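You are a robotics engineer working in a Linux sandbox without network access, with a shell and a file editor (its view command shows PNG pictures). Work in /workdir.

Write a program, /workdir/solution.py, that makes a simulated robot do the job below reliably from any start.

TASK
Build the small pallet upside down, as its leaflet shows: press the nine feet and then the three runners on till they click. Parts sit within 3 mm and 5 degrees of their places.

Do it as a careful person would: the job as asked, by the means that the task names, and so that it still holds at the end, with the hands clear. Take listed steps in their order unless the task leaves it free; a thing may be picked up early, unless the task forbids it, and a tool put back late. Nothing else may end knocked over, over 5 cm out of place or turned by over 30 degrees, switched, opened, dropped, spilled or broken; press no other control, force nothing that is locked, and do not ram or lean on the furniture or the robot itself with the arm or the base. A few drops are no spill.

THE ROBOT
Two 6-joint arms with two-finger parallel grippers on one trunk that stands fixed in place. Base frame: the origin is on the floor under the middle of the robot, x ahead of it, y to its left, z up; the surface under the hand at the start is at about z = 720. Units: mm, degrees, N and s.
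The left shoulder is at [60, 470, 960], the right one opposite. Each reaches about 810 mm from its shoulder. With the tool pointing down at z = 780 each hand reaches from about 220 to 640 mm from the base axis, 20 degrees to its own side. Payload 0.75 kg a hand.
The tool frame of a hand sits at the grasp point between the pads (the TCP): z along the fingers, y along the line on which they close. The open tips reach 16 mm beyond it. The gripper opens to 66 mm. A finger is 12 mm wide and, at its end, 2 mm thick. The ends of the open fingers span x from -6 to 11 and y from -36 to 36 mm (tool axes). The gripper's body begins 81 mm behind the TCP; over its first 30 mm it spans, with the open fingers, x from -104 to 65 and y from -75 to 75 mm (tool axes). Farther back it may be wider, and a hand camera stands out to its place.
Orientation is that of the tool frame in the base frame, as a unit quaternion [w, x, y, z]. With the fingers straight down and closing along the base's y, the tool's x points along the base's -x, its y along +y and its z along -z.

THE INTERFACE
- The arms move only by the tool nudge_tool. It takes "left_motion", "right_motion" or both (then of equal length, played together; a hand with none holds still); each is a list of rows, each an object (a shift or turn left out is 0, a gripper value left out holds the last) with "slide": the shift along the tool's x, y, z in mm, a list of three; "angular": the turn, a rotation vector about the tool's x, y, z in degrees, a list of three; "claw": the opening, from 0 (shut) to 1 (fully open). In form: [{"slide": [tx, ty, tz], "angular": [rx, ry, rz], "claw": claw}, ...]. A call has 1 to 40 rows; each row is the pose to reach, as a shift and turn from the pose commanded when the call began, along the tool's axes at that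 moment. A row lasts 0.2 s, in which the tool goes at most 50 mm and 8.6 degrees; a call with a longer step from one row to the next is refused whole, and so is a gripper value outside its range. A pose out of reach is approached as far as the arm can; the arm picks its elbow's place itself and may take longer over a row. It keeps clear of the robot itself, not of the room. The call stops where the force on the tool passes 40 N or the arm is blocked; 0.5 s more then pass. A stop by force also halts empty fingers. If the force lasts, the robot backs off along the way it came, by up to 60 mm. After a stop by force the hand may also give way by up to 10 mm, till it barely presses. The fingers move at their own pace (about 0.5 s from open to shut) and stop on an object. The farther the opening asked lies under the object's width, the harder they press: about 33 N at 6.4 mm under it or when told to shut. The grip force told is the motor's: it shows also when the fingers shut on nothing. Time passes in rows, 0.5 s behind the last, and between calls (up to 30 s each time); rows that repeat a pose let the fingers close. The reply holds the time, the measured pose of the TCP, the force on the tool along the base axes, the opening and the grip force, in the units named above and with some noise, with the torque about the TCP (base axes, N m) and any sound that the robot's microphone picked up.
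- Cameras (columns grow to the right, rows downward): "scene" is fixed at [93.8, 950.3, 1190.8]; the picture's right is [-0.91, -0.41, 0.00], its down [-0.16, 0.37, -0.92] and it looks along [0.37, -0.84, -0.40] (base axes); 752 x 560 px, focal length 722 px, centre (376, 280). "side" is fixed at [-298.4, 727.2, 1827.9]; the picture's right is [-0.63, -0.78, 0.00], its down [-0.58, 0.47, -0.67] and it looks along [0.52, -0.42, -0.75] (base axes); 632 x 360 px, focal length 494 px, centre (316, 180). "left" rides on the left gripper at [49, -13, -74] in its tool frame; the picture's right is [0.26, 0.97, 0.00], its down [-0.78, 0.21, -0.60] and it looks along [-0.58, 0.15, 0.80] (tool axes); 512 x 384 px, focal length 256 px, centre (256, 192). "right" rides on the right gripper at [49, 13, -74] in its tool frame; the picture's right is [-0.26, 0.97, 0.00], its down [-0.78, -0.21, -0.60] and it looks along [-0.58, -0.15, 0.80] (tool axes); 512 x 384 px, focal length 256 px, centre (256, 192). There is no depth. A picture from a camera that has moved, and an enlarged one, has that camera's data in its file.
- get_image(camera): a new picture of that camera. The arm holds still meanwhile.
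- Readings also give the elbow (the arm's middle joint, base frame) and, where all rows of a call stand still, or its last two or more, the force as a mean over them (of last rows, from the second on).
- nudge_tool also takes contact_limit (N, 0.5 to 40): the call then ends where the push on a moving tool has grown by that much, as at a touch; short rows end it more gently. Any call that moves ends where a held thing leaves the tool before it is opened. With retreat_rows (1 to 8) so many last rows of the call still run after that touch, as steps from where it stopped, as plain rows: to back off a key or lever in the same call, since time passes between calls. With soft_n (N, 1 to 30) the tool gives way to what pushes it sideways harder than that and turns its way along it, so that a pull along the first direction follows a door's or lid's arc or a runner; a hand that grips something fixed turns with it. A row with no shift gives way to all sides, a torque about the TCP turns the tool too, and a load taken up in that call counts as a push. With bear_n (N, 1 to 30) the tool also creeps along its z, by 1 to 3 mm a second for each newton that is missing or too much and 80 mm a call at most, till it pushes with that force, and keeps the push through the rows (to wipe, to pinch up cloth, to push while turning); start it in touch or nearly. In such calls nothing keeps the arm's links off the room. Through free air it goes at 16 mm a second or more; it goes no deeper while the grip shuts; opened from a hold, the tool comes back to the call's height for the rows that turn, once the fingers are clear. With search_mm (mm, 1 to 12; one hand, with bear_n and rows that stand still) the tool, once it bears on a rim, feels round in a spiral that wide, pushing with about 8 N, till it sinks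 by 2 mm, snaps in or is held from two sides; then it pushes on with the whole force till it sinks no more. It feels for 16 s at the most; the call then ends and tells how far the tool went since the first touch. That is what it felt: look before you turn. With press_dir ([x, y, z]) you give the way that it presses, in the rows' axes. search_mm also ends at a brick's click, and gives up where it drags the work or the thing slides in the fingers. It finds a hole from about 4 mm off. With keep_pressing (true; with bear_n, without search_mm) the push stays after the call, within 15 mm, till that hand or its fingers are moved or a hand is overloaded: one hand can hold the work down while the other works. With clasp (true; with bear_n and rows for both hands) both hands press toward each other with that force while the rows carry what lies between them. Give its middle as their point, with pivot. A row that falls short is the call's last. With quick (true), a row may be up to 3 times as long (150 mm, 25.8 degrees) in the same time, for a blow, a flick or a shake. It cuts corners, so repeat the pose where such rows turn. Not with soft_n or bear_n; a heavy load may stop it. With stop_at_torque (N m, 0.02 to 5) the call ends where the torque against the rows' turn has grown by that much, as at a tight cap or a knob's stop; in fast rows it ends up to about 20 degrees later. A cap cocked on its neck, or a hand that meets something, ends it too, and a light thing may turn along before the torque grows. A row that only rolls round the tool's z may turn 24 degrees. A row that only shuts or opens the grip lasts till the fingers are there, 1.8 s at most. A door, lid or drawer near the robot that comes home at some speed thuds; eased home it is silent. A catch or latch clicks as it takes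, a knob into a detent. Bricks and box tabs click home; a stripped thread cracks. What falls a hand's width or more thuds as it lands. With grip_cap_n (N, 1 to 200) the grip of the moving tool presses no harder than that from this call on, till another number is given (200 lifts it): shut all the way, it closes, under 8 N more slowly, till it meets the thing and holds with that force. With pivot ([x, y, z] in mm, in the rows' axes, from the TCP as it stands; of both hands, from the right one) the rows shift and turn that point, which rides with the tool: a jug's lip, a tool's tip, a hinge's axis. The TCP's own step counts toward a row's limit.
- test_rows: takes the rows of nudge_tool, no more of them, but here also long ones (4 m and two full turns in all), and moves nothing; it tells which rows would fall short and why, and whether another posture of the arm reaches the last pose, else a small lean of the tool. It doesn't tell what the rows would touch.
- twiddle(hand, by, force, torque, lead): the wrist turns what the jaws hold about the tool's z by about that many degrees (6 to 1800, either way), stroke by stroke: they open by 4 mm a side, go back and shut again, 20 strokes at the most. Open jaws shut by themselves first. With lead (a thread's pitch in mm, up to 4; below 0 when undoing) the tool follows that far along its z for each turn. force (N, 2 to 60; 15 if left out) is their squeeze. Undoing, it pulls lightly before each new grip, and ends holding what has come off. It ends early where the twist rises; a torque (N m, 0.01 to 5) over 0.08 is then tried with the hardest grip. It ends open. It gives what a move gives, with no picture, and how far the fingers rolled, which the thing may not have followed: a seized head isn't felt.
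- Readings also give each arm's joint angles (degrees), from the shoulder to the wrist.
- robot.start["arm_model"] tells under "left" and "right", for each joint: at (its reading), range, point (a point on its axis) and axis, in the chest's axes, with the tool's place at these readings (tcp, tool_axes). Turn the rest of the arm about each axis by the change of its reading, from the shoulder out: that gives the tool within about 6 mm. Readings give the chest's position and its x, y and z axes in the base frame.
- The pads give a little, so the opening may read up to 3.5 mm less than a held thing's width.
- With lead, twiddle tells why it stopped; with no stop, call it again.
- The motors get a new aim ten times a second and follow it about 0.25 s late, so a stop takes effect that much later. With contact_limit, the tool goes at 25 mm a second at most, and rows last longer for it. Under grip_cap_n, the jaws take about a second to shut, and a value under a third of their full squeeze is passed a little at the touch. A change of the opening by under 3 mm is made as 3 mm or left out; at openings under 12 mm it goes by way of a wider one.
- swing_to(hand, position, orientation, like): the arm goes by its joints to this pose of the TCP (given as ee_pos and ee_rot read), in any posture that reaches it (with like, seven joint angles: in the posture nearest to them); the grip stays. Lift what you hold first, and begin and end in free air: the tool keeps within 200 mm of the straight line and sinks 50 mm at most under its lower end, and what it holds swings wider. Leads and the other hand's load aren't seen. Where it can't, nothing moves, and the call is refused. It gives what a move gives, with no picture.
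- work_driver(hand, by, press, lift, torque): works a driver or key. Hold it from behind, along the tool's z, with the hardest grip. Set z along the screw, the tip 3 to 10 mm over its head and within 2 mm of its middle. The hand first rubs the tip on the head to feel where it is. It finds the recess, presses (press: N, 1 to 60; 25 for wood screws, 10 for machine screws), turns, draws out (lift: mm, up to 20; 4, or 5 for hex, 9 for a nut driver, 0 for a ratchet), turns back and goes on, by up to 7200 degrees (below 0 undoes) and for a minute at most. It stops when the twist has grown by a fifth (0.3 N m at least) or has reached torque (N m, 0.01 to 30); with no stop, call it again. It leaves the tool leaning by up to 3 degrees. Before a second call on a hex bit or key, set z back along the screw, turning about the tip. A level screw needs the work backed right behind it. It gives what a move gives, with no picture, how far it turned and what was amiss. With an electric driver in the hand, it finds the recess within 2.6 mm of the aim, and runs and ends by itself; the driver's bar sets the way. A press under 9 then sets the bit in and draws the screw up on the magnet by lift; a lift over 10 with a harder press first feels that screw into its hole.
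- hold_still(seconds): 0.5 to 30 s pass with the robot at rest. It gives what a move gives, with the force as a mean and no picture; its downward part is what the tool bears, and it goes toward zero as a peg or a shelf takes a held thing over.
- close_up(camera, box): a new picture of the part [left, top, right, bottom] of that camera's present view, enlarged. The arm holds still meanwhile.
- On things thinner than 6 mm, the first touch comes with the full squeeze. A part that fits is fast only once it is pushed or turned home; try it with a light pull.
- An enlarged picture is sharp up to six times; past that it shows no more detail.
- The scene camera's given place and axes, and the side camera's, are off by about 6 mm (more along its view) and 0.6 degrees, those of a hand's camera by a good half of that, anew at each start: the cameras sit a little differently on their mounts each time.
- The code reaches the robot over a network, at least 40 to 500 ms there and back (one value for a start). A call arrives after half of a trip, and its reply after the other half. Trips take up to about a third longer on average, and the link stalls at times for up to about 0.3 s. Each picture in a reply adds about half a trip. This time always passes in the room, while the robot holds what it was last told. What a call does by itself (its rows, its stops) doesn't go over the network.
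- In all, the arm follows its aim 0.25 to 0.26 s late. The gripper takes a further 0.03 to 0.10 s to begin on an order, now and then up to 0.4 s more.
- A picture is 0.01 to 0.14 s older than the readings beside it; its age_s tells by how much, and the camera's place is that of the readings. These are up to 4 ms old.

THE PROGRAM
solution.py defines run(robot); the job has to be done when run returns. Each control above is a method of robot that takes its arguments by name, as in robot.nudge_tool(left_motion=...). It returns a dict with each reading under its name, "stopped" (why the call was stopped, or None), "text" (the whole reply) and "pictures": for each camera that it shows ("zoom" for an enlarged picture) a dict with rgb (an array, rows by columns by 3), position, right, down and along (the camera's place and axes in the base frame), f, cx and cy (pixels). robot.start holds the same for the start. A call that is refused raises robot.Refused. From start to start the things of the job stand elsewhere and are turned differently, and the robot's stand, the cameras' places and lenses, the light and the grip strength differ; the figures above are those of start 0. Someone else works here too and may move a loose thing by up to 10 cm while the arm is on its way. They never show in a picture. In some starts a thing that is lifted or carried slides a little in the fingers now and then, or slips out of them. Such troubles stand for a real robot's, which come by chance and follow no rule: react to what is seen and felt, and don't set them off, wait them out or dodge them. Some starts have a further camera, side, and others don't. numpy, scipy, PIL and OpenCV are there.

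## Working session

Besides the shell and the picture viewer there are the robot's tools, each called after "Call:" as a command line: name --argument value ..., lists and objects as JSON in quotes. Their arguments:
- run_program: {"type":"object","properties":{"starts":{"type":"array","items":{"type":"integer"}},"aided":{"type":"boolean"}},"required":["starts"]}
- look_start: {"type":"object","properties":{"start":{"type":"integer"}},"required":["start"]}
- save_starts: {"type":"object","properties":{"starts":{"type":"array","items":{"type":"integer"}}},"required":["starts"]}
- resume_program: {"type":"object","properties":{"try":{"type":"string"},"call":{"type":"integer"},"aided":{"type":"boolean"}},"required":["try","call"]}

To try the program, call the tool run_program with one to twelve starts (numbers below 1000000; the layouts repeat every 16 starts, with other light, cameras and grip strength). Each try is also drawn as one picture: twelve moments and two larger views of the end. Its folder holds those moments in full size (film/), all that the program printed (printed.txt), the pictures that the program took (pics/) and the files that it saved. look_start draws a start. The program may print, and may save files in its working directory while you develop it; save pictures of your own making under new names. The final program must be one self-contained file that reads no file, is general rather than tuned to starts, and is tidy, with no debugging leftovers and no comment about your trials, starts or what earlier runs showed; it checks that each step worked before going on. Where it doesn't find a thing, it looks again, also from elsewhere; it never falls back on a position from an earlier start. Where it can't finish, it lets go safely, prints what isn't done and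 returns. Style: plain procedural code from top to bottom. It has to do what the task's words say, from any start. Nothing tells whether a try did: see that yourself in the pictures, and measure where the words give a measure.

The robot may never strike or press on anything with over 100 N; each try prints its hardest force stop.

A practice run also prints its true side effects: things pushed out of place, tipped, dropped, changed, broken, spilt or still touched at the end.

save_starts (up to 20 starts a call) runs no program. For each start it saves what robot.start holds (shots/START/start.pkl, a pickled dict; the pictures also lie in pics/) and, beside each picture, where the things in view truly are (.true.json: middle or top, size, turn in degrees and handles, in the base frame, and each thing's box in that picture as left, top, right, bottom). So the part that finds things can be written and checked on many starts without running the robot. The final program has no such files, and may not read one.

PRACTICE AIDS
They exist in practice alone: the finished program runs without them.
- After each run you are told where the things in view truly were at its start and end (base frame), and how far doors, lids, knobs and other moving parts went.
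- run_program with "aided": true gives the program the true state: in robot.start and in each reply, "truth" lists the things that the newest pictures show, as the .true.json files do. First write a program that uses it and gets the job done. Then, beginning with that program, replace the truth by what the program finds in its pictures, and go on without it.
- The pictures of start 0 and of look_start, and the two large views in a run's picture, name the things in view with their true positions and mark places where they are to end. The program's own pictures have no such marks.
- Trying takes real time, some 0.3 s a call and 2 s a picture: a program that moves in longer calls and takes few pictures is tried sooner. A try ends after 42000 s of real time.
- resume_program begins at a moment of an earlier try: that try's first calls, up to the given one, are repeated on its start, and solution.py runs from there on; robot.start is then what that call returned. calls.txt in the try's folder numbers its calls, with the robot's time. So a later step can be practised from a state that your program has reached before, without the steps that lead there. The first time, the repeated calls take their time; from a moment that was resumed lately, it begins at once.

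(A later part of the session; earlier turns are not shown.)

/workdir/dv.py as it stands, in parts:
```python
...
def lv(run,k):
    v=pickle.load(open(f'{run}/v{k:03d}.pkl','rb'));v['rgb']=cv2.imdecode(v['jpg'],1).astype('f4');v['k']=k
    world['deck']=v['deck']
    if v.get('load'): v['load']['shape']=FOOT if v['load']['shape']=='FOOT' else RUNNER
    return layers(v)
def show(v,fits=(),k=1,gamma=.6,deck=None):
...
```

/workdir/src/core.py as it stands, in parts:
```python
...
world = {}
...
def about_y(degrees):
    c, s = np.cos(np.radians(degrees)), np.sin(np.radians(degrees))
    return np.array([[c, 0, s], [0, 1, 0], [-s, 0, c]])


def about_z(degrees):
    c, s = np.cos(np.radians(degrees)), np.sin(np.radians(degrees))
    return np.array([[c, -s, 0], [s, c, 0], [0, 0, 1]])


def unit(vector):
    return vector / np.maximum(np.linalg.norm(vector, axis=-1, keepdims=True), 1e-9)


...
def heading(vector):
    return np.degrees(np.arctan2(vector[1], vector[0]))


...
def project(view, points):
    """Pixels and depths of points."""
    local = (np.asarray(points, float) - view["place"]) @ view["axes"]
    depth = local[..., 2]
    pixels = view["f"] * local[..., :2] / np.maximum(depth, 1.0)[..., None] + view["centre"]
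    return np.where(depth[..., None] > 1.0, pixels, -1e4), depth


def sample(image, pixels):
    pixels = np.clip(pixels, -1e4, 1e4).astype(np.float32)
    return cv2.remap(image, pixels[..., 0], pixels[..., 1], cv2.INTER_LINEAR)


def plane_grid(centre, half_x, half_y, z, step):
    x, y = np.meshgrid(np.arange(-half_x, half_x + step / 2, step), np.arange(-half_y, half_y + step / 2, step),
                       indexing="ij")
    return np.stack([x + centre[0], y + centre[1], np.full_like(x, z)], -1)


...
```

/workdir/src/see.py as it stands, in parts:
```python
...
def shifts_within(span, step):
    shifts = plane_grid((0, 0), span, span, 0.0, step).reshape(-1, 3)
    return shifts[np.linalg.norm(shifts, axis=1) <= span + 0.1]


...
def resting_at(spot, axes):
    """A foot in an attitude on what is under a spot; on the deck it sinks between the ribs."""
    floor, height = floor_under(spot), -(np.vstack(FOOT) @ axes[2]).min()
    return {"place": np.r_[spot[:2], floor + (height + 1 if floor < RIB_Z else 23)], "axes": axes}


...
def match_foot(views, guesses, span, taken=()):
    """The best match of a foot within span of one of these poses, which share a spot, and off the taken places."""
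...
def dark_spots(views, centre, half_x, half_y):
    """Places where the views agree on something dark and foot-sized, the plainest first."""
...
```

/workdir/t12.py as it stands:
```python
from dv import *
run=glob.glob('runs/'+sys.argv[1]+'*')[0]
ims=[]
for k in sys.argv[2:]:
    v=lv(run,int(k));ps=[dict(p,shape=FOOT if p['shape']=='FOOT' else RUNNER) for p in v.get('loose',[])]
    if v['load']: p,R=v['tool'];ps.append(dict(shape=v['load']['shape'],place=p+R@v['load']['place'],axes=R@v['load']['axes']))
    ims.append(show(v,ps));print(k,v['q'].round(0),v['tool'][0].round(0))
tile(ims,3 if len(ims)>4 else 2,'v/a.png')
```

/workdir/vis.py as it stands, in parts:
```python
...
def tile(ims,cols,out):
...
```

Call:
run_program --starts '[106,108,103,104,105,107,109,110]' --aided true

```text
start 106: the program ran to its end; ended at 765 s after 533 calls; force stops 0; side effects: none; picture: runs/020_start106/film.png
truly, at the start (base frame, mm): pallet deck middle [514.0, -26.0, 733.0], turned -91.0 degrees; pallet foot middle [442.0, 396.0, 756.0], turned -90.0 degrees; pallet foot middle [442.0, 320.0, 756.0], turned -90.0 degrees; pallet foot middle [442.0, 244.0, 756.0], turned -90.0 degrees; pallet foot middle [530.0, 396.0, 756.0], turned -90.0 degrees; pallet foot middle [530.0, 320.0, 756.0], turned -90.0 degrees; pallet foot middle [530.0, 244.0, 756.0], turned -90.0 degrees; pallet foot middle [618.0, 396.0, 756.0], turned -90.0 degrees; pallet foot middle [618.0, 320.0, 756.0], turned -90.0 degrees; pallet foot middle [727.0, 358.0, 743.0], turned 142.0 degrees; pallet runner middle [556.0, -318.0, 737.0], turned -101.0 degrees; pallet runner middle [541.0, -394.0, 737.0], turned -101.0 degrees; pallet runner middle [526.0, -471.0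, 737.0], turned -101.0 degrees; foot tray middle [530.0, 320.0, 725.0], turned -90.0 degrees; runner tray middle [541.0, -394.0, 724.0], turned -101.0 degrees
truly, at the end (base frame, mm): pallet deck middle [515.0, -26.0, 733.0], turned -91.0 degrees; pallet foot middle [637.0, 139.0, 766.0], turned 149.0 degrees; pallet foot middle [633.0, -29.0, 766.0], turned -121.0 degrees; pallet foot middle [629.0, -197.0, 766.0], turned -110.0 degrees; pallet foot middle [519.0, 142.0, 766.0], turned -111.0 degrees; pallet foot middle [515.0, -26.0, 766.0], turned -170.0 degrees; pallet foot middle [511.0, -194.0, 766.0], turned -111.0 degrees; pallet foot middle [397.0, -23.0, 766.0], turned -130.0 degrees; pallet foot middle [393.0, -191.0, 766.0], turned -141.0 degrees; pallet foot middle [401.0, 145.0, 766.0], turned -120.0 degrees; pallet runner middle [519.0, 142.0, 799.0], turned -91.0 degrees; pallet runner middle [515.0, -26.0, 799.0], turned -91.0 degrees; pallet runner middle [511.0, -194.0, 799.0], turned -91.0 degrees; barcode reader clear key middle [416.0, 638.0, 763.0], slid to -0.0 (shut 0.0, open 2.0); runner tray middle [541.0, -394.0, 724.0], turned -101.0 degrees; foot tray middle [530.0, 320.0, 725.0], turned -90.0 degrees
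truly, parts that move: barcode reader clear key slides from 0 (shut) to 2 (open) mm: -0 at the start, -0 to -0 on the way, -0 at the end; barcode reader power key slides from 0 (shut) to 2 (open) mm: -0 at the start, -0 to -0 on the way, -0 at the end
The pallet is built.

start 108: the program ran to its end; ended at 1017 s after 691 calls; force stops 2, the hardest at 41 N; side effects: none; picture: runs/020_start108/film.png
truly, at the start (base frame, mm): pallet deck middle [492.0, -32.0, 733.0], turned -90.0 degrees; pallet foot middle [392.0, 396.0, 756.0], turned -90.0 degrees; pallet foot middle [392.0, 320.0, 756.0], turned -90.0 degrees; pallet foot middle [392.0, 244.0, 756.0], turned -90.0 degrees; pallet foot middle [480.0, 396.0, 756.0], turned -90.0 degrees; pallet foot middle [480.0, 320.0, 756.0], turned -90.0 degrees; pallet foot middle [480.0, 244.0, 756.0], turned -90.0 degrees; pallet foot middle [568.0, 396.0, 756.0], turned -90.0 degrees; pallet foot middle [565.0, 334.0, 747.0], turned 131.0 degrees; pallet foot middle [698.0, 191.0, 743.0], turned 120.0 degrees; pallet runner middle [458.0, -303.0, 737.0], turned -90.0 degrees; pallet runner middle [458.0, -381.0, 737.0], turned -90.0 degrees; pallet runner middle [458.0, -459.0, 737.0], turned -90.0 degrees; foot tray middle [480.0, 320.0, 725.0], turned -90.0 degrees; runner tray middle [458.0, -381.0, 724.0], turned -90.0 degrees
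truly, at the end (base frame, mm): pallet deck middle [496.0, -30.0, 733.0], turned -89.0 degrees; pallet foot middle [380.0, -199.0, 766.0], turned 59.0 degrees; pallet foot middle [614.0, -29.0, 766.0], turned -128.0 degrees; pallet foot middle [616.0, -197.0, 766.0], turned -108.0 degrees; pallet foot middle [496.0, -30.0, 766.0], turned 152.0 degrees; pallet foot middle [498.0, -198.0, 766.0], turned -107.0 degrees; pallet foot middle [612.0, 139.0, 766.0], turned -69.0 degrees; pallet foot middle [494.0, 138.0, 766.0], turned -89.0 degrees; pallet foot middle [378.0, -31.0, 766.0], turned 142.0 degrees; pallet foot middle [376.0, 137.0, 766.0], turned 19.0 degrees; pallet runner middle [494.0, 138.0, 799.0], turned 91.0 degrees; pallet runner middle [496.0, -30.0, 799.0], turned -89.0 degrees; pallet runner middle [498.0, -198.0, 799.0], turned -89.0 degrees; runner tray middle [458.0, -380.0, 724.0], turned -90.0 degrees; foot tray middle [480.0, 320.0, 725.0], turned -90.0 degrees; barcode reader middle [390.0, 640.0, 742.0], turned -30.0 degrees
truly, parts that move: left full carton flap turns from 0 (shut) to 190 (open) degrees: 243 at the start, 243 to 243 on the way, 243 at the end; barcode reader clear key slides from 0 (shut) to 2 (open) mm: -0 at the start, -0 to -0 on the way, -0 at the end; barcode reader power key slides from 0 (shut) to 2 (open) mm: -0 at the start, -0 to -0 on the way, -0 at the end
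trying again: a part has moved
trying again: the left arm was stopped on its way
trying again: the left arm was stopped on its way
trying again: a part has been put back
trying again: a part doesn't click into its seat
The pallet is built.

start 103: the program ran to its end; ended at 868 s after 559 calls; force stops 0; side effects: none; picture: runs/020_start103/film.png
truly, at the start (base frame, mm): pallet deck middle [489.0, 76.0, 733.0], turned -92.0 degrees; pallet foot middle [392.0, 496.0, 756.0], turned -90.0 degrees; pallet foot middle [392.0, 420.0, 756.0], turned -90.0 degrees; pallet foot middle [392.0, 344.0, 756.0], turned -90.0 degrees; pallet foot middle [309.0, 534.0, 743.0], turned 152.0 degrees; pallet foot middle [480.0, 420.0, 756.0], turned -90.0 degrees; pallet foot middle [480.0, 344.0, 756.0], turned -90.0 degrees; pallet foot middle [568.0, 496.0, 756.0], turned -90.0 degrees; pallet foot middle [568.0, 420.0, 756.0], turned -90.0 degrees; pallet foot middle [650.0, 377.0, 743.0], turned -91.0 degrees; pallet runner middle [487.0, -200.0, 737.0], turned -88.0 degrees; pallet runner middle [490.0, -278.0, 737.0], turned -88.0 degrees; pallet runner middle [492.0, -356.0, 737.0], turned -88.0 degrees; foot tray middle [480.0, 420.0, 725.0], turned -90.0 degrees; runner tray middle [490.0, -278.0, 724.0], turned -88.0 degrees
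truly, at the end (base frame, mm): pallet deck middle [489.0, 76.0, 733.0], turned -91.0 degrees; pallet foot middle [611.0, 241.0, 766.0], turned -123.0 degrees; pallet foot middle [607.0, 73.0, 766.0], turned 128.0 degrees; pallet foot middle [603.0, -95.0, 766.0], turned -114.0 degrees; pallet foot middle [371.0, 78.0, 766.0], turned 20.0 degrees; pallet foot middle [489.0, 76.0, 766.0], turned -132.0 degrees; pallet foot middle [485.0, -92.0, 766.0], turned -104.0 degrees; pallet foot middle [367.0, -90.0, 766.0], turned -152.0 degrees; pallet foot middle [493.0, 243.0, 766.0], turned -72.0 degrees; pallet foot middle [376.0, 246.0, 766.0], turned -25.0 degrees; pallet runner middle [493.0, 243.0, 799.0], turned -91.0 degrees; pallet runner middle [489.0, 76.0, 799.0], turned -91.0 degrees; pallet runner middle [485.0, -92.0, 799.0], turned -91.0 degrees; foot tray middle [480.0, 420.0, 725.0], turned -90.0 degrees; runner tray middle [490.0, -278.0, 724.0], turned -88.0 degrees; left full carton flap middle [584.0, -605.0, 1122.0], turned to 243.0 degrees (shut 0.0, open 190.0)
truly, parts that move: left full carton flap turns from 0 (shut) to 190 (open) degrees: 243 at the start, 243 to 243 on the way, 243 at the end; barcode reader clear key slides from 0 (shut) to 2 (open) mm: -0 at the start, -0 to -0 on the way, -0 at the end
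The pallet is built.

start 104: the program ran to its end; ended at 779 s after 518 calls; force stops 0; side effects: none; picture: runs/020_start104/film.png
truly, at the start (base frame, mm): pallet deck middle [445.0, 80.0, 733.0], turned -90.0 degrees; pallet foot middle [377.0, 512.0, 756.0], turned -96.0 degrees; pallet foot middle [369.0, 437.0, 756.0], turned -96.0 degrees; pallet foot middle [361.0, 361.0, 756.0], turned -96.0 degrees; pallet foot middle [465.0, 502.0, 756.0], turned -96.0 degrees; pallet foot middle [456.0, 427.0, 756.0], turned -96.0 degrees; pallet foot middle [448.0, 351.0, 756.0], turned -96.0 degrees; pallet foot middle [552.0, 492.0, 756.0], turned -96.0 degrees; pallet foot middle [544.0, 417.0, 756.0], turned -96.0 degrees; pallet foot middle [535.0, 341.0, 756.0], turned -96.0 degrees; pallet runner middle [443.0, -187.0, 737.0], turned -88.0 degrees; pallet runner middle [446.0, -265.0, 737.0], turned -88.0 degrees; pallet runner middle [449.0, -343.0, 737.0], turned -88.0 degrees; foot tray middle [456.0, 427.0, 725.0], turned -96.0 degrees; runner tray middle [446.0, -265.0, 724.0], turned -88.0 degrees
truly, at the end (base frame, mm): pallet deck middle [446.0, 80.0, 733.0], turned -90.0 degrees; pallet foot middle [564.0, 79.0, 766.0], turned 152.0 degrees; pallet foot middle [564.0, 247.0, 766.0], turned -106.0 degrees; pallet foot middle [564.0, -89.0, 766.0], turned 164.0 degrees; pallet foot middle [446.0, 80.0, 766.0], turned -146.0 degrees; pallet foot middle [328.0, 248.0, 766.0], turned 75.0 degrees; pallet foot middle [446.0, -88.0, 766.0], turned 114.0 degrees; pallet foot middle [328.0, 80.0, 766.0], turned -157.0 degrees; pallet foot middle [328.0, -88.0, 766.0], turned -176.0 degrees; pallet foot middle [446.0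, 248.0, 766.0], turned -76.0 degrees; pallet runner middle [446.0, 248.0, 799.0], turned -90.0 degrees; pallet runner middle [446.0, 80.0, 799.0], turned -90.0 degrees; pallet runner middle [446.0, -88.0, 799.0], turned -90.0 degrees; foot tray middle [457.0, 427.0, 725.0], turned -96.0 degrees; runner tray middle [446.0, -265.0, 724.0], turned -88.0 degrees; left full carton flap middle [534.0, -605.0, 1122.0], turned to 243.0 degrees (shut 0.0, open 190.0)
truly, parts that move: left full carton flap turns from 0 (shut) to 190 (open) degrees: 243 at the start, 243 to 243 on the way, 243 at the end; barcode reader clear key slides from 0 (shut) to 2 (open) mm: -0 at the start, -0 to -0 on the way, -0 at the end; barcode reader power key slides from 0 (shut) to 2 (open) mm: -0 at the start, -0 to -0 on the way, -0 at the end
trying again: a part is not where it was
trying again: a part slipped from the left hand
The pallet is built.

start 105: the program ran to its end; ended at 675 s after 467 calls; force stops 0; side effects: none; picture: runs/020_start105/film.png
truly, at the start (base frame, mm): pallet deck middle [482.0, 125.0, 733.0], turned -89.0 degrees; pallet foot middle [392.0, 546.0, 756.0], turned -90.0 degrees; pallet foot middle [392.0, 470.0, 756.0], turned -90.0 degrees; pallet foot middle [392.0, 394.0, 756.0], turned -90.0 degrees; pallet foot middle [480.0, 546.0, 756.0], turned -90.0 degrees; pallet foot middle [480.0, 470.0, 756.0], turned -90.0 degrees; pallet foot middle [480.0, 394.0, 756.0], turned -90.0 degrees; pallet foot middle [568.0, 546.0, 756.0], turned -90.0 degrees; pallet foot middle [568.0, 470.0, 756.0], turned -90.0 degrees; pallet foot middle [658.0, 453.0, 743.0], turned 137.0 degrees; pallet runner middle [459.0, -148.0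, 737.0], turned -86.0 degrees; pallet runner middle [465.0, -226.0, 737.0], turned -86.0 degrees; pallet runner middle [471.0, -304.0, 737.0], turned -86.0 degrees; foot tray middle [480.0, 470.0, 725.0], turned -90.0 degrees; runner tray middle [465.0, -226.0, 724.0], turned -86.0 degrees
truly, at the end (base frame, mm): pallet deck middle [484.0, 124.0, 733.0], turned -89.0 degrees; pallet foot middle [600.0, 294.0, 766.0], turned -119.0 degrees; pallet foot middle [602.0, 126.0, 766.0], turned -179.0 degrees; pallet foot middle [604.0, -42.0, 766.0], turned -78.0 degrees; pallet foot middle [482.0, 292.0, 766.0], turned -119.0 degrees; pallet foot middle [484.0, 124.0, 766.0], turned -169.0 degrees; pallet foot middle [486.0, -44.0, 766.0], turned 151.0 degrees; pallet foot middle [366.0, 123.0, 766.0], turned -149.0 degrees; pallet foot middle [368.0, -45.0, 766.0], turned -179.0 degrees; pallet foot middle [364.0, 291.0, 766.0], turned -71.0 degrees; pallet runner middle [482.0, 292.0, 799.0], turned -89.0 degrees; pallet runner middle [484.0, 124.0, 799.0], turned -89.0 degrees; pallet runner middle [486.0, -44.0, 799.0], turned -89.0 degrees; foot tray middle [480.0, 470.0, 725.0], turned -90.0 degrees; runner tray middle [465.0, -226.0, 724.0], turned -86.0 degrees
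truly, parts that move: barcode reader clear key slides from 0 (shut) to 2 (open) mm: -0 at the start, -0 to -0 on the way, -0 at the end
The pallet is built.

start 107: the program ran to its end; ended at 899 s after 526 calls; force stops 0; side effects: none; picture: runs/020_start107/film.png
truly, at the start (base frame, mm): pallet deck middle [466.0, -23.0, 733.0], turned -89.0 degrees; pallet foot middle [382.0, 402.0, 756.0], turned -90.0 degrees; pallet foot middle [383.0, 326.0, 756.0], turned -90.0 degrees; pallet foot middle [383.0, 250.0, 756.0], turned -90.0 degrees; pallet foot middle [470.0, 402.0, 756.0], turned -90.0 degrees; pallet foot middle [471.0, 326.0, 756.0], turned -90.0 degrees; pallet foot middle [471.0, 250.0, 756.0], turned -90.0 degrees; pallet foot middle [577.0, 410.0, 747.0], turned -171.0 degrees; pallet foot middle [559.0, 327.0, 756.0], turned -90.0 degrees; pallet foot middle [643.0, 307.0, 743.0], turned 134.0 degrees; pallet runner middle [507.0, -295.0, 737.0], turned -82.0 degrees; pallet runner middle [518.0, -373.0, 737.0], turned -82.0 degrees; pallet runner middle [528.0, -450.0, 737.0], turned -82.0 degrees; foot tray middle [471.0, 326.0, 725.0], turned -90.0 degrees; runner tray middle [518.0, -373.0, 724.0], turned -82.0 degrees
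truly, at the end (base frame, mm): pallet deck middle [468.0, -20.0, 733.0], turned -89.0 degrees; pallet foot middle [583.0, 150.0, 766.0], turned -59.0 degrees; pallet foot middle [586.0, -18.0, 766.0], turned -100.0 degrees; pallet foot middle [589.0, -186.0, 766.0], turned -120.0 degrees; pallet foot middle [465.0, 148.0, 766.0], turned -120.0 degrees; pallet foot middle [468.0, -20.0, 766.0], turned -79.0 degrees; pallet foot middle [471.0, -188.0, 766.0], turned -109.0 degrees; pallet foot middle [350.0, -22.0, 766.0], turned 12.0 degrees; pallet foot middle [353.0, -190.0, 766.0], turned -129.0 degrees; pallet foot middle [347.0, 146.0, 766.0], turned 11.0 degrees; pallet runner middle [465.0, 148.0, 799.0], turned -89.0 degrees; pallet runner middle [468.0, -20.0, 799.0], turned -89.0 degrees; pallet runner middle [471.0, -188.0, 799.0], turned -89.0 degrees; foot tray middle [471.0, 325.0, 725.0], turned -90.0 degrees; runner tray middle [518.0, -372.0, 724.0], turned -82.0 degrees; barcode reader middle [390.0, 640.0, 742.0], turned -30.0 degrees
truly, parts that move: left full carton flap turns from 0 (shut) to 190 (open) degrees: 243 at the start, 243 to 243 on the way, 243 at the end; barcode reader clear key slides from 0 (shut) to 2 (open) mm: -0 at the start, -0 to -0 on the way, -0 at the end
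The pallet is built.

start 109: the program ran to its end; ended at 623 s after 432 calls; force stops 0; side effects: none; picture: runs/020_start109/film.png
truly, at the start (base frame, mm): pallet deck middle [452.0, 77.0, 733.0], turned -89.0 degrees; pallet foot middle [342.0, 496.0, 756.0], turned -90.0 degrees; pallet foot middle [342.0, 420.0, 756.0], turned -90.0 degrees; pallet foot middle [342.0, 344.0, 756.0], turned -90.0 degrees; pallet foot middle [430.0, 496.0, 756.0], turned -90.0 degrees; pallet foot middle [430.0, 420.0, 756.0], turned -90.0 degrees; pallet foot middle [430.0, 344.0, 756.0], turned -90.0 degrees; pallet foot middle [518.0, 496.0, 756.0], turned -90.0 degrees; pallet foot middle [518.0, 420.0, 756.0], turned -90.0 degrees; pallet foot middle [518.0, 344.0, 756.0], turned -90.0 degrees; pallet runner middle [470.0, -214.0, 737.0], turned -103.0 degrees; pallet runner middle [453.0, -290.0, 737.0], turned -103.0 degrees; pallet runner middle [435.0, -366.0, 737.0], turned -103.0 degrees; foot tray middle [430.0, 420.0, 725.0], turned -90.0 degrees; runner tray middle [453.0, -290.0, 724.0], turned -103.0 degrees; pallet leaflet middle [750.0, 134.0, 853.0], turned -96.0 degrees
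truly, at the end (base frame, mm): pallet deck middle [455.0, 76.0, 733.0], turned -89.0 degrees; pallet foot middle [569.0, 246.0, 766.0], turned -39.0 degrees; pallet foot middle [573.0, 78.0, 766.0], turned 161.0 degrees; pallet foot middle [577.0, -90.0, 766.0], turned 162.0 degrees; pallet foot middle [451.0, 244.0, 766.0], turned -119.0 degrees; pallet foot middle [455.0, 76.0, 766.0], turned -89.0 degrees; pallet foot middle [459.0, -92.0, 766.0], turned 111.0 degrees; pallet foot middle [333.0, 241.0, 766.0], turned -130.0 degrees; pallet foot middle [337.0, 73.0, 766.0], turned -99.0 degrees; pallet foot middle [341.0, -95.0, 766.0], turned -89.0 degrees; pallet runner middle [451.0, 244.0, 799.0], turned -89.0 degrees; pallet runner middle [455.0, 76.0, 799.0], turned -89.0 degrees; pallet runner middle [459.0, -92.0, 799.0], turned -89.0 degrees; foot tray middle [430.0, 420.0, 725.0], turned -90.0 degrees; runner tray middle [453.0, -290.0, 724.0], turned -103.0 degrees; left full carton flap middle [534.0, -605.0, 1122.0], turned to 243.0 degrees (shut 0.0, open 190.0)
truly, parts that move: left full carton flap turns from 0 (shut) to 190 (open) degrees: 243 at the start, 243 to 243 on the way, 243 at the end; barcode reader clear key slides from 0 (shut) to 2 (open) mm: -0 at the start, -0 to -0 on the way, -0 at the end
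The pallet is built.

start 110: the program ran to its end; ended at 793 s after 533 calls; force stops 0; side effects: none; picture: runs/020_start110/film.png
truly, at the start (base frame, mm): pallet deck middle [445.0, 80.0, 733.0], turned -90.0 degrees; pallet foot middle [341.0, 500.0, 756.0], turned -93.0 degrees; pallet foot middle [338.0, 424.0, 756.0], turned -93.0 degrees; pallet foot middle [334.0, 348.0, 756.0], turned -93.0 degrees; pallet foot middle [429.0, 496.0, 756.0], turned -93.0 degrees; pallet foot middle [426.0, 420.0, 756.0], turned -93.0 degrees; pallet foot middle [422.0, 344.0, 756.0], turned -93.0 degrees; pallet foot middle [517.0, 492.0, 756.0], turned -93.0 degrees; pallet foot middle [514.0, 416.0, 756.0], turned -93.0 degrees; pallet foot middle [607.0, 381.0, 743.0], turned 49.0 degrees; pallet runner middle [408.0, -178.0, 737.0], turned -90.0 degrees; pallet runner middle [408.0, -256.0, 737.0], turned -90.0 degrees; pallet runner middle [408.0, -334.0, 737.0], turned -90.0 degrees; runner tray middle [408.0, -256.0, 724.0], turned -90.0 degrees; foot tray middle [426.0, 420.0, 725.0], turned -93.0 degrees
truly, at the end (base frame, mm): pallet deck middle [448.0, 76.0, 733.0], turned -90.0 degrees; pallet foot middle [567.0, 244.0, 766.0], turned -44.0 degrees; pallet foot middle [566.0, 76.0, 766.0], turned -34.0 degrees; pallet foot middle [566.0, -92.0, 766.0], turned -75.0 degrees; pallet foot middle [449.0, 244.0, 766.0], turned -126.0 degrees; pallet foot middle [448.0, 76.0, 766.0], turned -94.0 degrees; pallet foot middle [448.0, -92.0, 766.0], turned 106.0 degrees; pallet foot middle [330.0, -92.0, 766.0], turned -164.0 degrees; pallet foot middle [330.0, 76.0, 766.0], turned -130.0 degrees; pallet foot middle [331.0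, 244.0, 766.0], turned -93.0 degrees; pallet runner middle [449.0, 244.0, 799.0], turned -90.0 degrees; pallet runner middle [448.0, 76.0, 799.0], turned -90.0 degrees; pallet runner middle [448.0, -92.0, 799.0], turned -90.0 degrees; foot tray middle [426.0, 420.0, 725.0], turned -93.0 degrees; runner tray middle [408.0, -256.0, 724.0], turned -90.0 degrees; left full carton flap middle [534.0, -605.0, 1122.0], turned to 243.0 degrees (shut 0.0, open 190.0)
truly, parts that move: left full carton flap turns from 0 (shut) to 190 (open) degrees: 243 at the start, 243 to 243 on the way, 243 at the end; barcode reader clear key slides from 0 (shut) to 2 (open) mm: -0 at the start, -0 to -0 on the way, -0 at the end
trying again: a part has moved
The pallet is built.
```

```bash
cd /workdir && rm -rf runs/*/pics; grep -n "MISHAP\|SEAT\|survey\|stopped" runs/020_start108/log.txt | cut -c1-330 | head -60; echo; grep -n -B6 -A3 "MISHAP" runs/020_start104/log.txt | cut -c1-250
```

```text
3:survey views 18 24 expected 9 ['[701. 198. 744.] t94 0.93', '[480. 325. 758.] t0 0.83', '[568. 402. 757.] t0 0.83', '[481. 249. 757.] t0 0.82', '[392. 400. 757.] t0 0.81', '[393. 248. 757.] t0 0.79', '[566. 340. 747.] t94 0.78', '[480. 401. 757.] t0 0.78', '[392. 324. 757.] t0 0.76']
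4:t=96.3 call~53 SEAT 0 left [392.7 248.5 757.2] -> [-59.1  63.  762. ] seat=False cost 32 tilt 10 cpu 0.8
18:t=132.4 call~71 SEAT 0 right [435.  36. 762.] -> [ 118.4 -168.   766. ] seat=True cost 9 tilt 20 cpu 0.1
36:t=169.4 call~96 SEAT 1 left [392.3 324.3 757.1] -> [-59.1 105.  762. ] seat=False cost 68 tilt 10 cpu 0.8
50:t=199.3 call~116 SEAT 1 right [435.5  78.4 762. ] -> [118.4   0.  766. ] seat=True cost 45 tilt 45 cpu 0.8
67:t=233.7 call~139 SEAT 2 left [391.6 400.3 757.2] -> [118.4 168.  766. ] seat=True cost 27 tilt 25 cpu 0.2
71:!!! MISHAP a part has moved call~ 145 view 43 t 247.7
74:survey views 44 58 expected 7 ['[701. 198. 744.] t93 0.94', '[481. 250. 756.] t0 0.82', '[480. 325. 756.] t0 0.76', '[480. 401. 757.] t0 0.71', '[568. 402. 757.] t0 0.67', '[565. 340. 749.] t95 0.63']
75:t=318.8 call~176 SEAT 2 left [481.2 249.6 755.7] -> [118.4 168.  766. ] seat=True cost 21 tilt 20 cpu 0.1
93:t=378.7 call~199 SEAT 3 left [480.5 325.2 756.4] -> [-59.1  63.  762. ] seat=False cost 34 tilt 10 cpu 0.8
107:t=404.6 call~217 SEAT 3 right [437.5  36.9 762. ] -> [   0. -168.  766.] seat=True cost 9 tilt 20 cpu 0.2
124:t=436.2 call~239 SEAT 4 left [480.  401.3 756.9] -> [  0.   0. 766.] seat=True cost 28 tilt 30 cpu 0.1
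141:t=471.9 call~261 SEAT 5 left [568.2 402.3 757. ] -> [  0. 168. 766.] seat=True cost 10 tilt 10 cpu 0.1
159:t=503.1 call~283 SEAT 6 left [565.2 340.1 748.5] -> [404.9 326.6 747. ] seat=False cost 25 tilt 90 cpu 0.5
168:      >> 301 ['stopped in row 2 (left hand): the force on the tool passed its limit at 40 N (the readings are from after the stop); the commanded pose is now the mea']
169:!!! MISHAP the left arm was stopped on its way call~ 301 view 85 t 529.9
171:      >> 307 ['stopped in row 2 (left hand): the force on the tool passed its limit at 41 N (the readings are from after the stop); the commanded pose is now the mea']
172:!!! MISHAP the left arm was stopped on its way call~ 307 view 86 t 537.0
179:!!! MISHAP a part has been put back call~ 319 view 88 t 553.2
180:survey views 89 95 expected 3 ['[702. 198. 742.] t95 0.93', '[563. 341. 747.] t93 0.90', '[397. 302. 748.] t94 0.88']
181:t=570.8 call~333 SEAT 6 left [396.8 302.3 747.9] -> [475.2 327.2 756. ] seat=False cost 26 tilt 50 cpu 0.1
193:t=614.2 call~353 SEAT 6 left [475.2 327.2 756. ] -> [-59.1  63.  762. ] seat=False cost 37 tilt 10 cpu 1.0
207:t=642.7 call~371 SEAT 6 right [438.6  37.  762. ] -> [-118.4 -168.   766. ] seat=True cost 18 tilt 15 cpu 0.2
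224:t=674.6 call~393 SEAT 7 left [563.3 341.3 747.3] -> [404.9 326.6 747. ] seat=False cost 25 tilt 90 cpu 0.5
236:t=706.4 call~413 SEAT 7 left [404.9 326.6 747. ] -> [475.2 327.2 756. ] seat=False cost 21 tilt 50 cpu 0.1
248:t=735.4 call~431 SEAT 7 left [475.2 327.2 756. ] -> [-118.4    0.   766. ] seat=True cost 5 tilt 10 cpu 0.1
265:t=767.2 call~452 SEAT 8 left [702.2 197.7 742.5] -> [404.9 326.6 747. ] seat=False cost 244 tilt 90 cpu 0.3
277:t=801.6 call~473 SEAT 8 left [404.9 326.6 747. ] -> [475.2 327.2 756. ] seat=False cost 21 tilt 50 cpu 0.1
289:t=830.5 call~491 SEAT 8 left [475.2 327.2 756. ] -> [-118.4  168.   766. ] seat=True cost 5 tilt 10 cpu 0.1
306:survey views 134 136 expected 3 ['[ 464. -376.  750.] t0 0.94', '[ 464. -455.  750.] t0 0.92', '[ 463. -298.  750.] t0 0.89']
307:t=870.0 call~519 SEAT 9 right [ 463.  -298.1  750.1] -> [-34.5  72.  768. ] seat=False cost 116 tilt 32 cpu 0.4
321:t=908.2 call~539 SEAT 9 left [463.8  47.  768. ] -> [  0. 168. 812.] seat=True cost 32 tilt 12 cpu 0.0
338:t=938.5 call~561 SEAT 10 right [ 463.5 -376.   750.3] -> [  0.   0. 812.] seat=True cost 44 tilt 12 cpu 0.5
357:t=975.3 call~588 SEAT 11 right [ 464.  -454.6  750.2] -> [   0. -168.  812.] seat=True cost 18 tilt 12 cpu 0.0
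371:!!! MISHAP a part doesn't click into its seat call~ 606 view 153 t 1000.2

32-   press 17 h 2.0 before [0.5 0.2 1.8] after [ 0.2  0.4  2.   0.1 -0.2 -0.2] [-11.0, -7.8, 5.4]
33-      >> 94 ['heard: snap']
34-   press 23 h 0.9 before [0.2 0.4 2. ] after [ 0.3  0.   0.9  0.4 -0.4 -0.3] [8.2, 5.5, 7.0]
35-   let go at [0.5 0.2 0.9] TRUE-est [0.7 0.5 0. ] tilt 0 yaw 74.3 deckerr [ 0.1  0.5 -0. ]
36-   refit [32] [1.  1.1 0.9] 0.78
37-t=181.4 call~98 SEAT 1 left [370.1 439.3 756.8] -> [118.4   0.  766. ] seat=True cost 27 tilt 20 cpu 0.2
38:!!! MISHAP a part is not where it was call~ 101 view 33 t 188.5
39-survey views 34 40 expected 8 ['[399. 419. 757.] t0 0.84', '[466. 506. 757.] t0 0.84', '[450. 354. 757.] t0 0.83', '[546. 421. 757.] t0 0.82', '[538. 345. 756.] t0 0.80', '[553. 496. 757.] t0 0.78', '[458. 430. 757.] t0 0.75', '[378. 514. 758.] t0
40-t=203.7 call~113 SEAT 1 left [378.1 514.5 757.8] -> [118.4   0.  766. ] seat=True cost 26 tilt 20 cpu 0.2
41-   inspect 40 [0.  0.3 0. ] 0.72 TRUE-est [-0.3 -0.3 -1.8] tilt 0 yaw -5.7 deckerr [ 0.1  0.5 -0. ]
--
96-   inspect 55 [-0.4 -0.2  0.8] 0.79 TRUE-est [-0.2  0.2 -1.8] tilt 0 yaw -5.7 deckerr [-0.3  0.4  0. ]
97-   refit [55, 56] [-0.   0.   0.2] 0.84
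98-   refit [56] [ 0.1  0.  -0.1] 0.78
99-   settle 1 [-0.4 -0.  -0.6 -0.1 -0.1 -0. ] q [  9.  26. 116. -11.  31.  49.] reach 372
100-   took 44.4 [ 2.6  0.  13. ]
101-      >> 191 ['stopped in row 7 (left hand): the held thing left the tool; the commanded pose is now the measured one']
102:!!! MISHAP a part slipped from the left hand call~ 191 view 56 t 344.8
103-survey views 57 63 expected 5 ['[546. 421. 757.] t0 0.86', '[553. 496. 758.] t0 0.85', '[476. 379. 749.] t94 0.85', '[466. 506. 757.] t0 0.84', '[537. 345. 757.] t0 0.77']
104-t=362.8 call~205 SEAT 4 left [465.9 505.6 756.9] -> [  0.   0. 766.] seat=True cost 6 tilt 10 cpu 0.2
105-   inspect 63 [ 0.2 -0.1  0.8] 0.71 TRUE-est [-0.2 -0.7 -1.6] tilt 0 yaw -5.7 deckerr [-0.3  0.4  0. ]
```

```bash
cd /workdir && sed -n '159,181p;357,400p' runs/020_start108/log.txt | cut -c1-230; python t12.py 020_start108 44 45 49 84 85 86
```

```text
t=503.1 call~283 SEAT 6 left [565.2 340.1 748.5] -> [404.9 326.6 747. ] seat=False cost 25 tilt 90 cpu 0.5
   inspect 82 [-2.3  2.7 -0.2] 0.77 TRUE-est [-2.  -0.5 -1.3] tilt 93 yaw 41.7 deckerr [0.1 0.9 0.7]
   refit [82, 83] [ 0.3 -0.2  0.1] 0.86
   refit [83] [ 0.1 -0.   0.3] 0.81
   settle 3 [-2.8  0.5 -2.4  0.2  0.6  0.5] q [12. 52. 69.  5. 62. 53.] reach 532
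   took 43.0 [ 7.6 -0.   0.4]
   load 84 [-1.6 -0.4 -1.3] [-0.  -0.1  0.2] 0.63
   settle 3 [ 3.7 -0.1  7.6 -0.4 -1.1  0. ] q [ 23.  25. 111.   1.  46.  -6.] reach 391
   load 85 [-0.1  0.1 -2.1] [-0.  -0.   0.7] 0.60
      >> 301 ['stopped in row 2 (left hand): the force on the tool passed its limit at 40 N (the readings are from after the stop); the commanded pose is now the mea']
!!! MISHAP the left arm was stopped on its way call~ 301 view 85 t 529.9
   load 86 [ 2.5 -0.2 -5.6] [-0.1 -7.1  1.3] 0.71
      >> 307 ['stopped in row 2 (left hand): the force on the tool passed its limit at 41 N (the readings are from after the stop); the commanded pose is now the mea']
!!! MISHAP the left arm was stopped on its way call~ 307 view 86 t 537.0
   load 87 [0. 0. 0.] [-0.   0.   0.2] 0.75
   settle 3 [-3.2  2.1 -7.5  0.3  1.   0. ] q [10. 53. 63. 11. 72. 51.] reach 544
   load 88 [-0.  -0.1  0. ] [-0.   0.   0.2] 0.71
   settle 1 [-0.4 -1.5  1.  -0.  -0.  -0. ] q [10. 53. 64. 11. 69. 51.] reach 544
   lined TRUE-est [-1.8  0.2 -2.4] tilt 95 yaw 42.7 deckerr [0.1 0.9 0.7]
   let go at [-0.  -1.4  2.9] TRUE-est [-2.3 -1.3 -1.4] tilt 93 yaw 42.7 deckerr [0.1 0.9 0.7]
!!! MISHAP a part has been put back call~ 319 view 88 t 553.2
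survey views 89 95 expected 3 ['[702. 198. 742.] t95 0.93', '[563. 341. 747.] t93 0.90', '[397. 302. 748.] t94 0.88']
t=570.8 call~333 SEAT 6 left [396.8 302.3 747.9] -> [475.2 327.2 756. ] seat=False cost 26 tilt 50 cpu 0.1
t=975.3 call~588 SEAT 11 right [ 464.  -454.6  750.2] -> [   0. -168.  812.] seat=True cost 18 tilt 12 cpu 0.0
   inspect 150 [-0.1  0.3  0.3] 0.90 TRUE-est [ 2.3  0.4 -0.5] tilt 0 yaw 0.7 deckerr [-1.   0.4  0.5]
   refit [150, 151] [-0.1 -0.1  0.4] 0.93
   refit [151] [ 0.3 -0.   0. ] 0.88
   settle 1 [-0.7  1.1 -0.6  0.3  0.2  0. ] q [  3.  29. 119.  -2.  21.   2.] reach 357
   took 47.4 [ 0.6 -0.  -4.1]
   load 152 [-0.3  0.2  0.1] [-0.5 -0.7 -0.1] 0.81
   deck True [-0.5 -0.3 -0.1] (72, 14, 0.99)
   settle 1 [ 0.8  0.6  1.2  0.1 -0.4  0.1] q [ 35.  34.  83. -11.  54.  38.] reach 490
   load 153 [-0.3 -0.1  0.3] [-0.2 -0.3 -0. ] 0.82
   deck True [-0.2 -0.   0. ] (53, 5, 0.95)
   settle 1 [ 0.3  0.2 -0.1 -0.2  0.1 -0. ] q [ 35.  36.  83. -11.  53.  39.] reach 489
   lined TRUE-est [2.1 0.4 0.1] tilt 1 yaw 0.7 deckerr [-0.3  0.7  0.6]
   press 11 h 8.8 before [2.  1.7 9.1] after [ 2.   1.5  8.8 -0.1 -0.4 -0.1] [-8.1, -3.9, 17.7]
!!! MISHAP a part doesn't click into its seat call~ 606 view 153 t 1000.2
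   load 154 [-0.2  0.  -0.1] [-0.1 -0.2 -0.1] 0.83
   deck True [0.4 0.2 0. ] (66, 10, 0.97)
   settle 1 [ 1.5  1.5  3.4  0.1 -0.1 -0.1] q [ 35.  34.  82. -10.  56.  38.] reach 492
   load 155 [-0.2 -0.1  0.1] [-0.  -0.1  0.1] 0.81
   deck True [ 0.  -0.1  0. ] (54, 6, 0.96)
   settle 1 [-0.9  1.  -0.2 -0.  -0.1  0.1] q [ 35.  36.  83. -11.  53.  38.] reach 490
   lined TRUE-est [0.8 0.5 0.3] tilt 1 yaw 1.7 deckerr [0.4 0.5 0.5]
      >> 615 ['heard: snap']
   press 11 h -1.0 before [0.6 0.7 7.5] after [-0.4 -0.3 -1.  -0.4  0.   0.1] [-9.5, -8.2, 5.5]
   let go at [-0.4 -0.3 -1. ] TRUE-est [0.9 0.5 0. ] tilt 0 yaw 1.7 deckerr [0.4 0.5 0.5]
   refit [156] [ 2.5  0.2 -0.3] 0.83
44 [ 40.   8. 102.   2.  85.   0.] [315. 258. 950.]
45 [ 11.  -5. 119.   2.  80.  -1.] [313. 419. 949.]
49 [29. 29. 69.  2. 93.  0.] [457. 249. 952.]
84 [ 23.  16. 107.   1.  59.  -7.] [413. 324. 871.]
85 [ 23.  25. 111.   1.  46.  -6.] [414. 324. 791.]
86 [ 23.  18. 108.   1.  60.  -6.] [405. 326. 854.]
```

View /workdir/v/a.png

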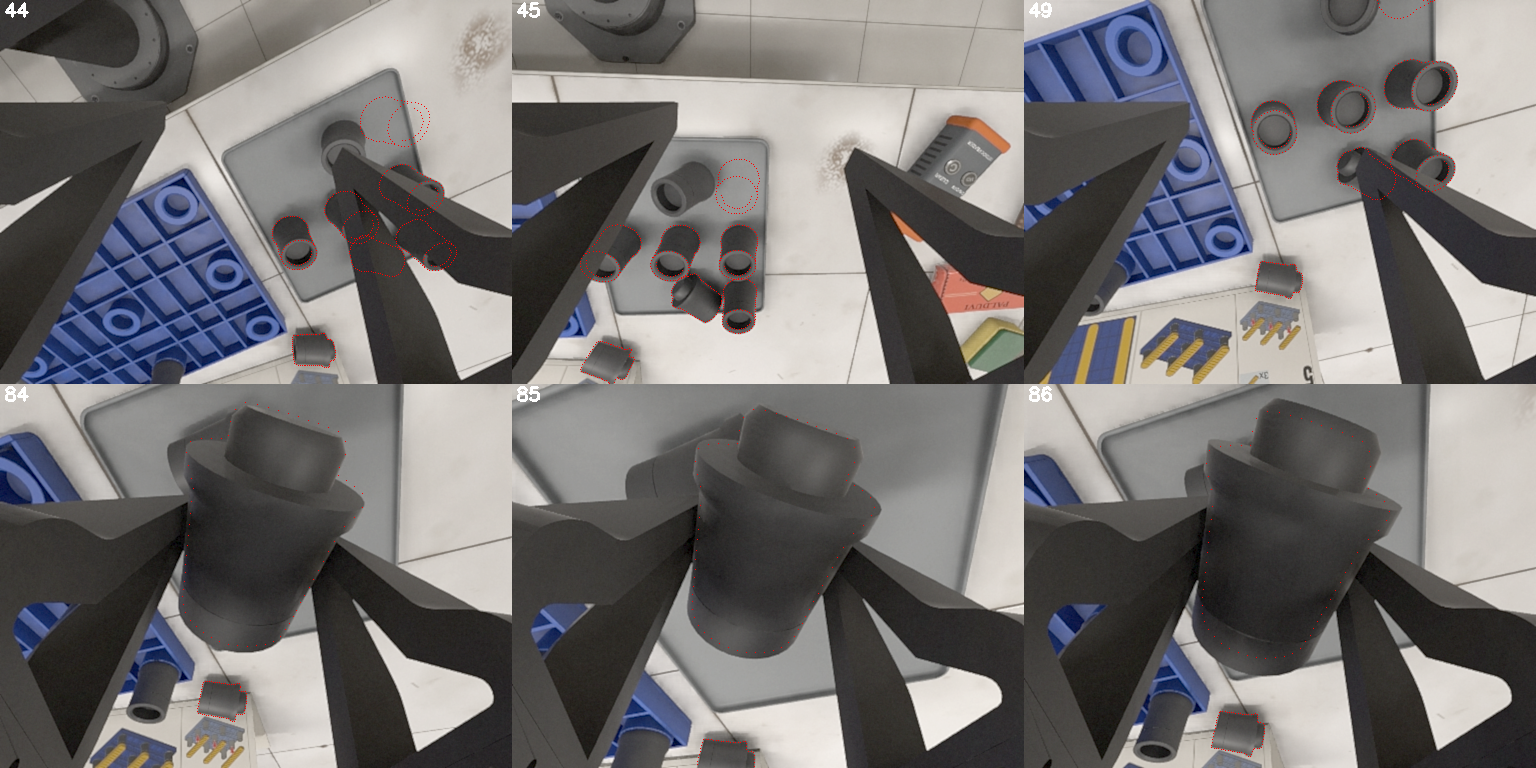

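```bash
cd /workdir && cat > t19.py <<'E'
from dv import *
run='runs/020_start108'
V=[lv(run,k) for k in range(44,58)]
for W,low in ((V[:6],120),(V,-260)):
    sp=dark_spots(W,world['deck'][:2]+[40,(low+620)/2],300,(620-low)/2)
    print(len(sp),sp[:,:2].round(0).tolist())
    fallen = [about_z(yaw) @ about_y(tilt) for tilt in (45, 93) for yaw in range(0, 360, 15)] + [about_y(180)]
    for s in sp:
        if np.linalg.norm(s[:2]-[400,325])<50:
            near = [view for view in W if sample(view["free"], project(view, s + shifts_within(30, 15)[None])[0]).mean() > 0.3]
            for att in (fallen[:24],fallen[24:48],[np.eye(3)]):
                f=match_foot(near,[resting_at(s,a) for a in att],30)
                print(s,len(near),f['place'],np.degrees(np.arccos(f['axes'][2,2])),heading(f['axes'][:,2]),f['score'])
                if att is not None and len(att)==24 and att[0][2,2]>.5: best=f
tile([show(v,[best],2)[100:600,100:800] for v in V[:6]],3,'v/a.png')
E
python t19.py
```

```text
29 [[569.0, 371.0], [677.0, 211.0], [377.0, 355.0], [425.0, 587.0], [589.0, 411.0], [257.0, 203.0], [561.0, 415.0], [469.0, 415.0], [497.0, 243.0], [537.0, 339.0], [473.0, 239.0], [469.0, 319.0], [265.0, 303.0], [569.0, 327.0], [237.0, 335.0], [265.0, 427.0], [757.0, 151.0], [353.0, 415.0], [357.0, 231.0], [585.0, 235.0], [381.0, 515.0], [621.0, 111.0], [449.0, 155.0], [545.0, 579.0], [441.0, 127.0], [561.0, 123.0], [513.0, 119.0], [573.0, 163.0], [609.0, 147.0]]
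[377.08 354.84 755.  ] 3 [397.11 342.14 754.15] 38.191384220268105 -74.27278073658616 0.5682297478001082
[377.08 354.84 755.  ] 3 [394.1  338.63 745.87] 93.76693972684507 -90.36929871342859 0.5401313768160223
[377.08 354.84 755.  ] 3 [394.42 348.98 761.18] 4.053402219842145e-05 -39.0350376224249 0.39335264404923626
40 [[249.0, 99.0], [253.0, -109.0], [601.0, -21.0], [569.0, 371.0], [381.0, 355.0], [585.0, 411.0], [257.0, 203.0], [421.0, 587.0], [685.0, 211.0], [561.0, 415.0], [673.0, 191.0], [237.0, -5.0], [605.0, -185.0], [469.0, 235.0], [469.0, 415.0], [269.0, -185.0], [261.0, -33.0], [261.0, 23.0], [541.0, 335.0], [333.0, -257.0], [469.0, 315.0], [569.0, 327.0], [265.0, 303.0], [737.0, 23.0], [237.0, 335.0], [553.0, -257.0], [477.0, -257.0], [265.0, 427.0], [265.0, 167.0], [765.0, 179.0], [757.0, 55.0], [781.0, 83.0], [617.0, 83.0], [353.0, 415.0], [769.0, -265.0], [585.0, 231.0], [357.0, 227.0], [781.0, -33.0], [697.0, -101.0], [381.0, 515.0]]
[381.08 354.84 755.  ] 4 [397.58 342.25 756.7 ] 41.79556743055224 -64.3538378380875 0.5118446819372361
[381.08 354.84 755.  ] 4 [394.08 338.64 745.79] 93.37101795612162 -89.96629332677921 0.4950237426786526
[381.08 354.84 755.  ] 4 [395.69 349.57 757.02] 3.0806916911985116e-05 -7.03340228178533 0.4204767804215192
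```

```bash
cd /workdir && cat > t20.py <<'E'
from dv import *
def smap(views, centre, half_x, half_y, wideb=32, z=755.):
    step = 4.0
    grid = plane_grid(centre, half_x, half_y, z, step)
    total, count = np.zeros(grid.shape[:2], np.float32), np.zeros(grid.shape[:2], np.float32)
    for view in views:
        pixels = project(view, grid)[0]
        free, dark = sample(view["free"], pixels), sample(view["dark"], pixels)
        near, wide = [cv2.GaussianBlur(np.dstack([free * dark, free]), (0, 0), blur / step) for blur in (10, wideb)]
        steep = unit(view["place"] - grid)[..., 2].astype(np.float32)
        weight = np.maximum(near[..., 1] - 0.6, 0) * steep ** 4
        total += weight * np.minimum(near[..., 0] / (near[..., 1] + 1e-4) - wide[..., 0] / (wide[..., 1] + 1e-4), 0.5)
        count += weight
    return grid,cv2.GaussianBlur(total / (count + 0.02), (0, 0), 1.0)
ims=[]
for run,a in (('020_start108',44),('020_start107',18),('018_start0',50)):
    V=[lv('runs/'+run,k) for k in range(a,a+6)]
    g,s=smap(V,world['deck'][:2]+[40,370],300,250)
    im=np.clip(128+s*300,0,255).astype('u1');im=np.dstack([im]*3);im[s>.08,2]=0
    ims.append(cv2.resize(im[::-1,::-1].copy(),None,fx=4,fy=4,interpolation=0));print((s>.08).mean())
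tile(ims,3,'v/a.png')
E
python t20.py
```

```text
0.17560180805213918
0.2056133711762851
0.18979291495847786
```

View /workdir/v/a.png

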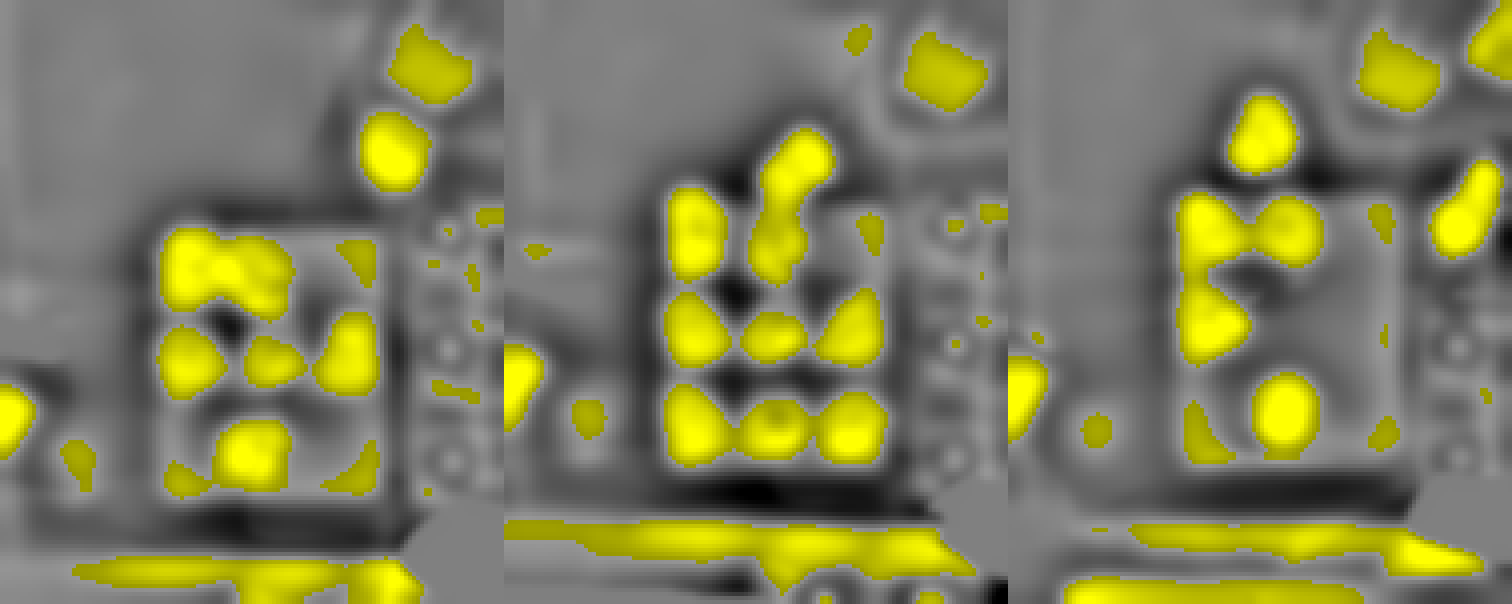

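```bash
cd /workdir && cat > t19.py <<'E'
from dv import *
run='runs/020_start108'
V=[lv(run,k) for k in (44,45,46,47,48,49,50,51,58,59,60,63,64,68,73,74)]
fallen = [about_z(yaw) @ about_y(tilt) for tilt in (45, 93) for yaw in range(0, 360, 15)] + [about_y(180)]
s=np.array([392,335,755.]);ims=[]
for v in V:
    u=project(v,s)[0]
    if not(0<u[0]<512 and 0<u[1]<384): continue
    f=match_foot([v],[resting_at(s,a) for a in fallen],30)
    print(v['k'],f['place'],np.degrees(np.arccos(f['axes'][2,2])).round(),round(heading(f['axes'][:,2])),round(f['score'],2))
    im=np.pad(show(v,[f],3),((150,150),(150,150),(0,0)));x,y=(u*3).astype(int);ims.append(im[y:y+300,x:x+300].copy())
tile(ims,5,'v/a.png')
E
python t19.py
```

```text
44 [400.09 345.63 754.33] 45.0 -30 0.63
45 [401.77 339.66 746.59] 93.0 -53 0.72
46 [394.55 339.5  745.63] 96.0 83 0.58
49 [386.47 347.01 754.01] 46.0 -170 0.56
68 [362. 335. 755.] 180.0 0 0.0
```

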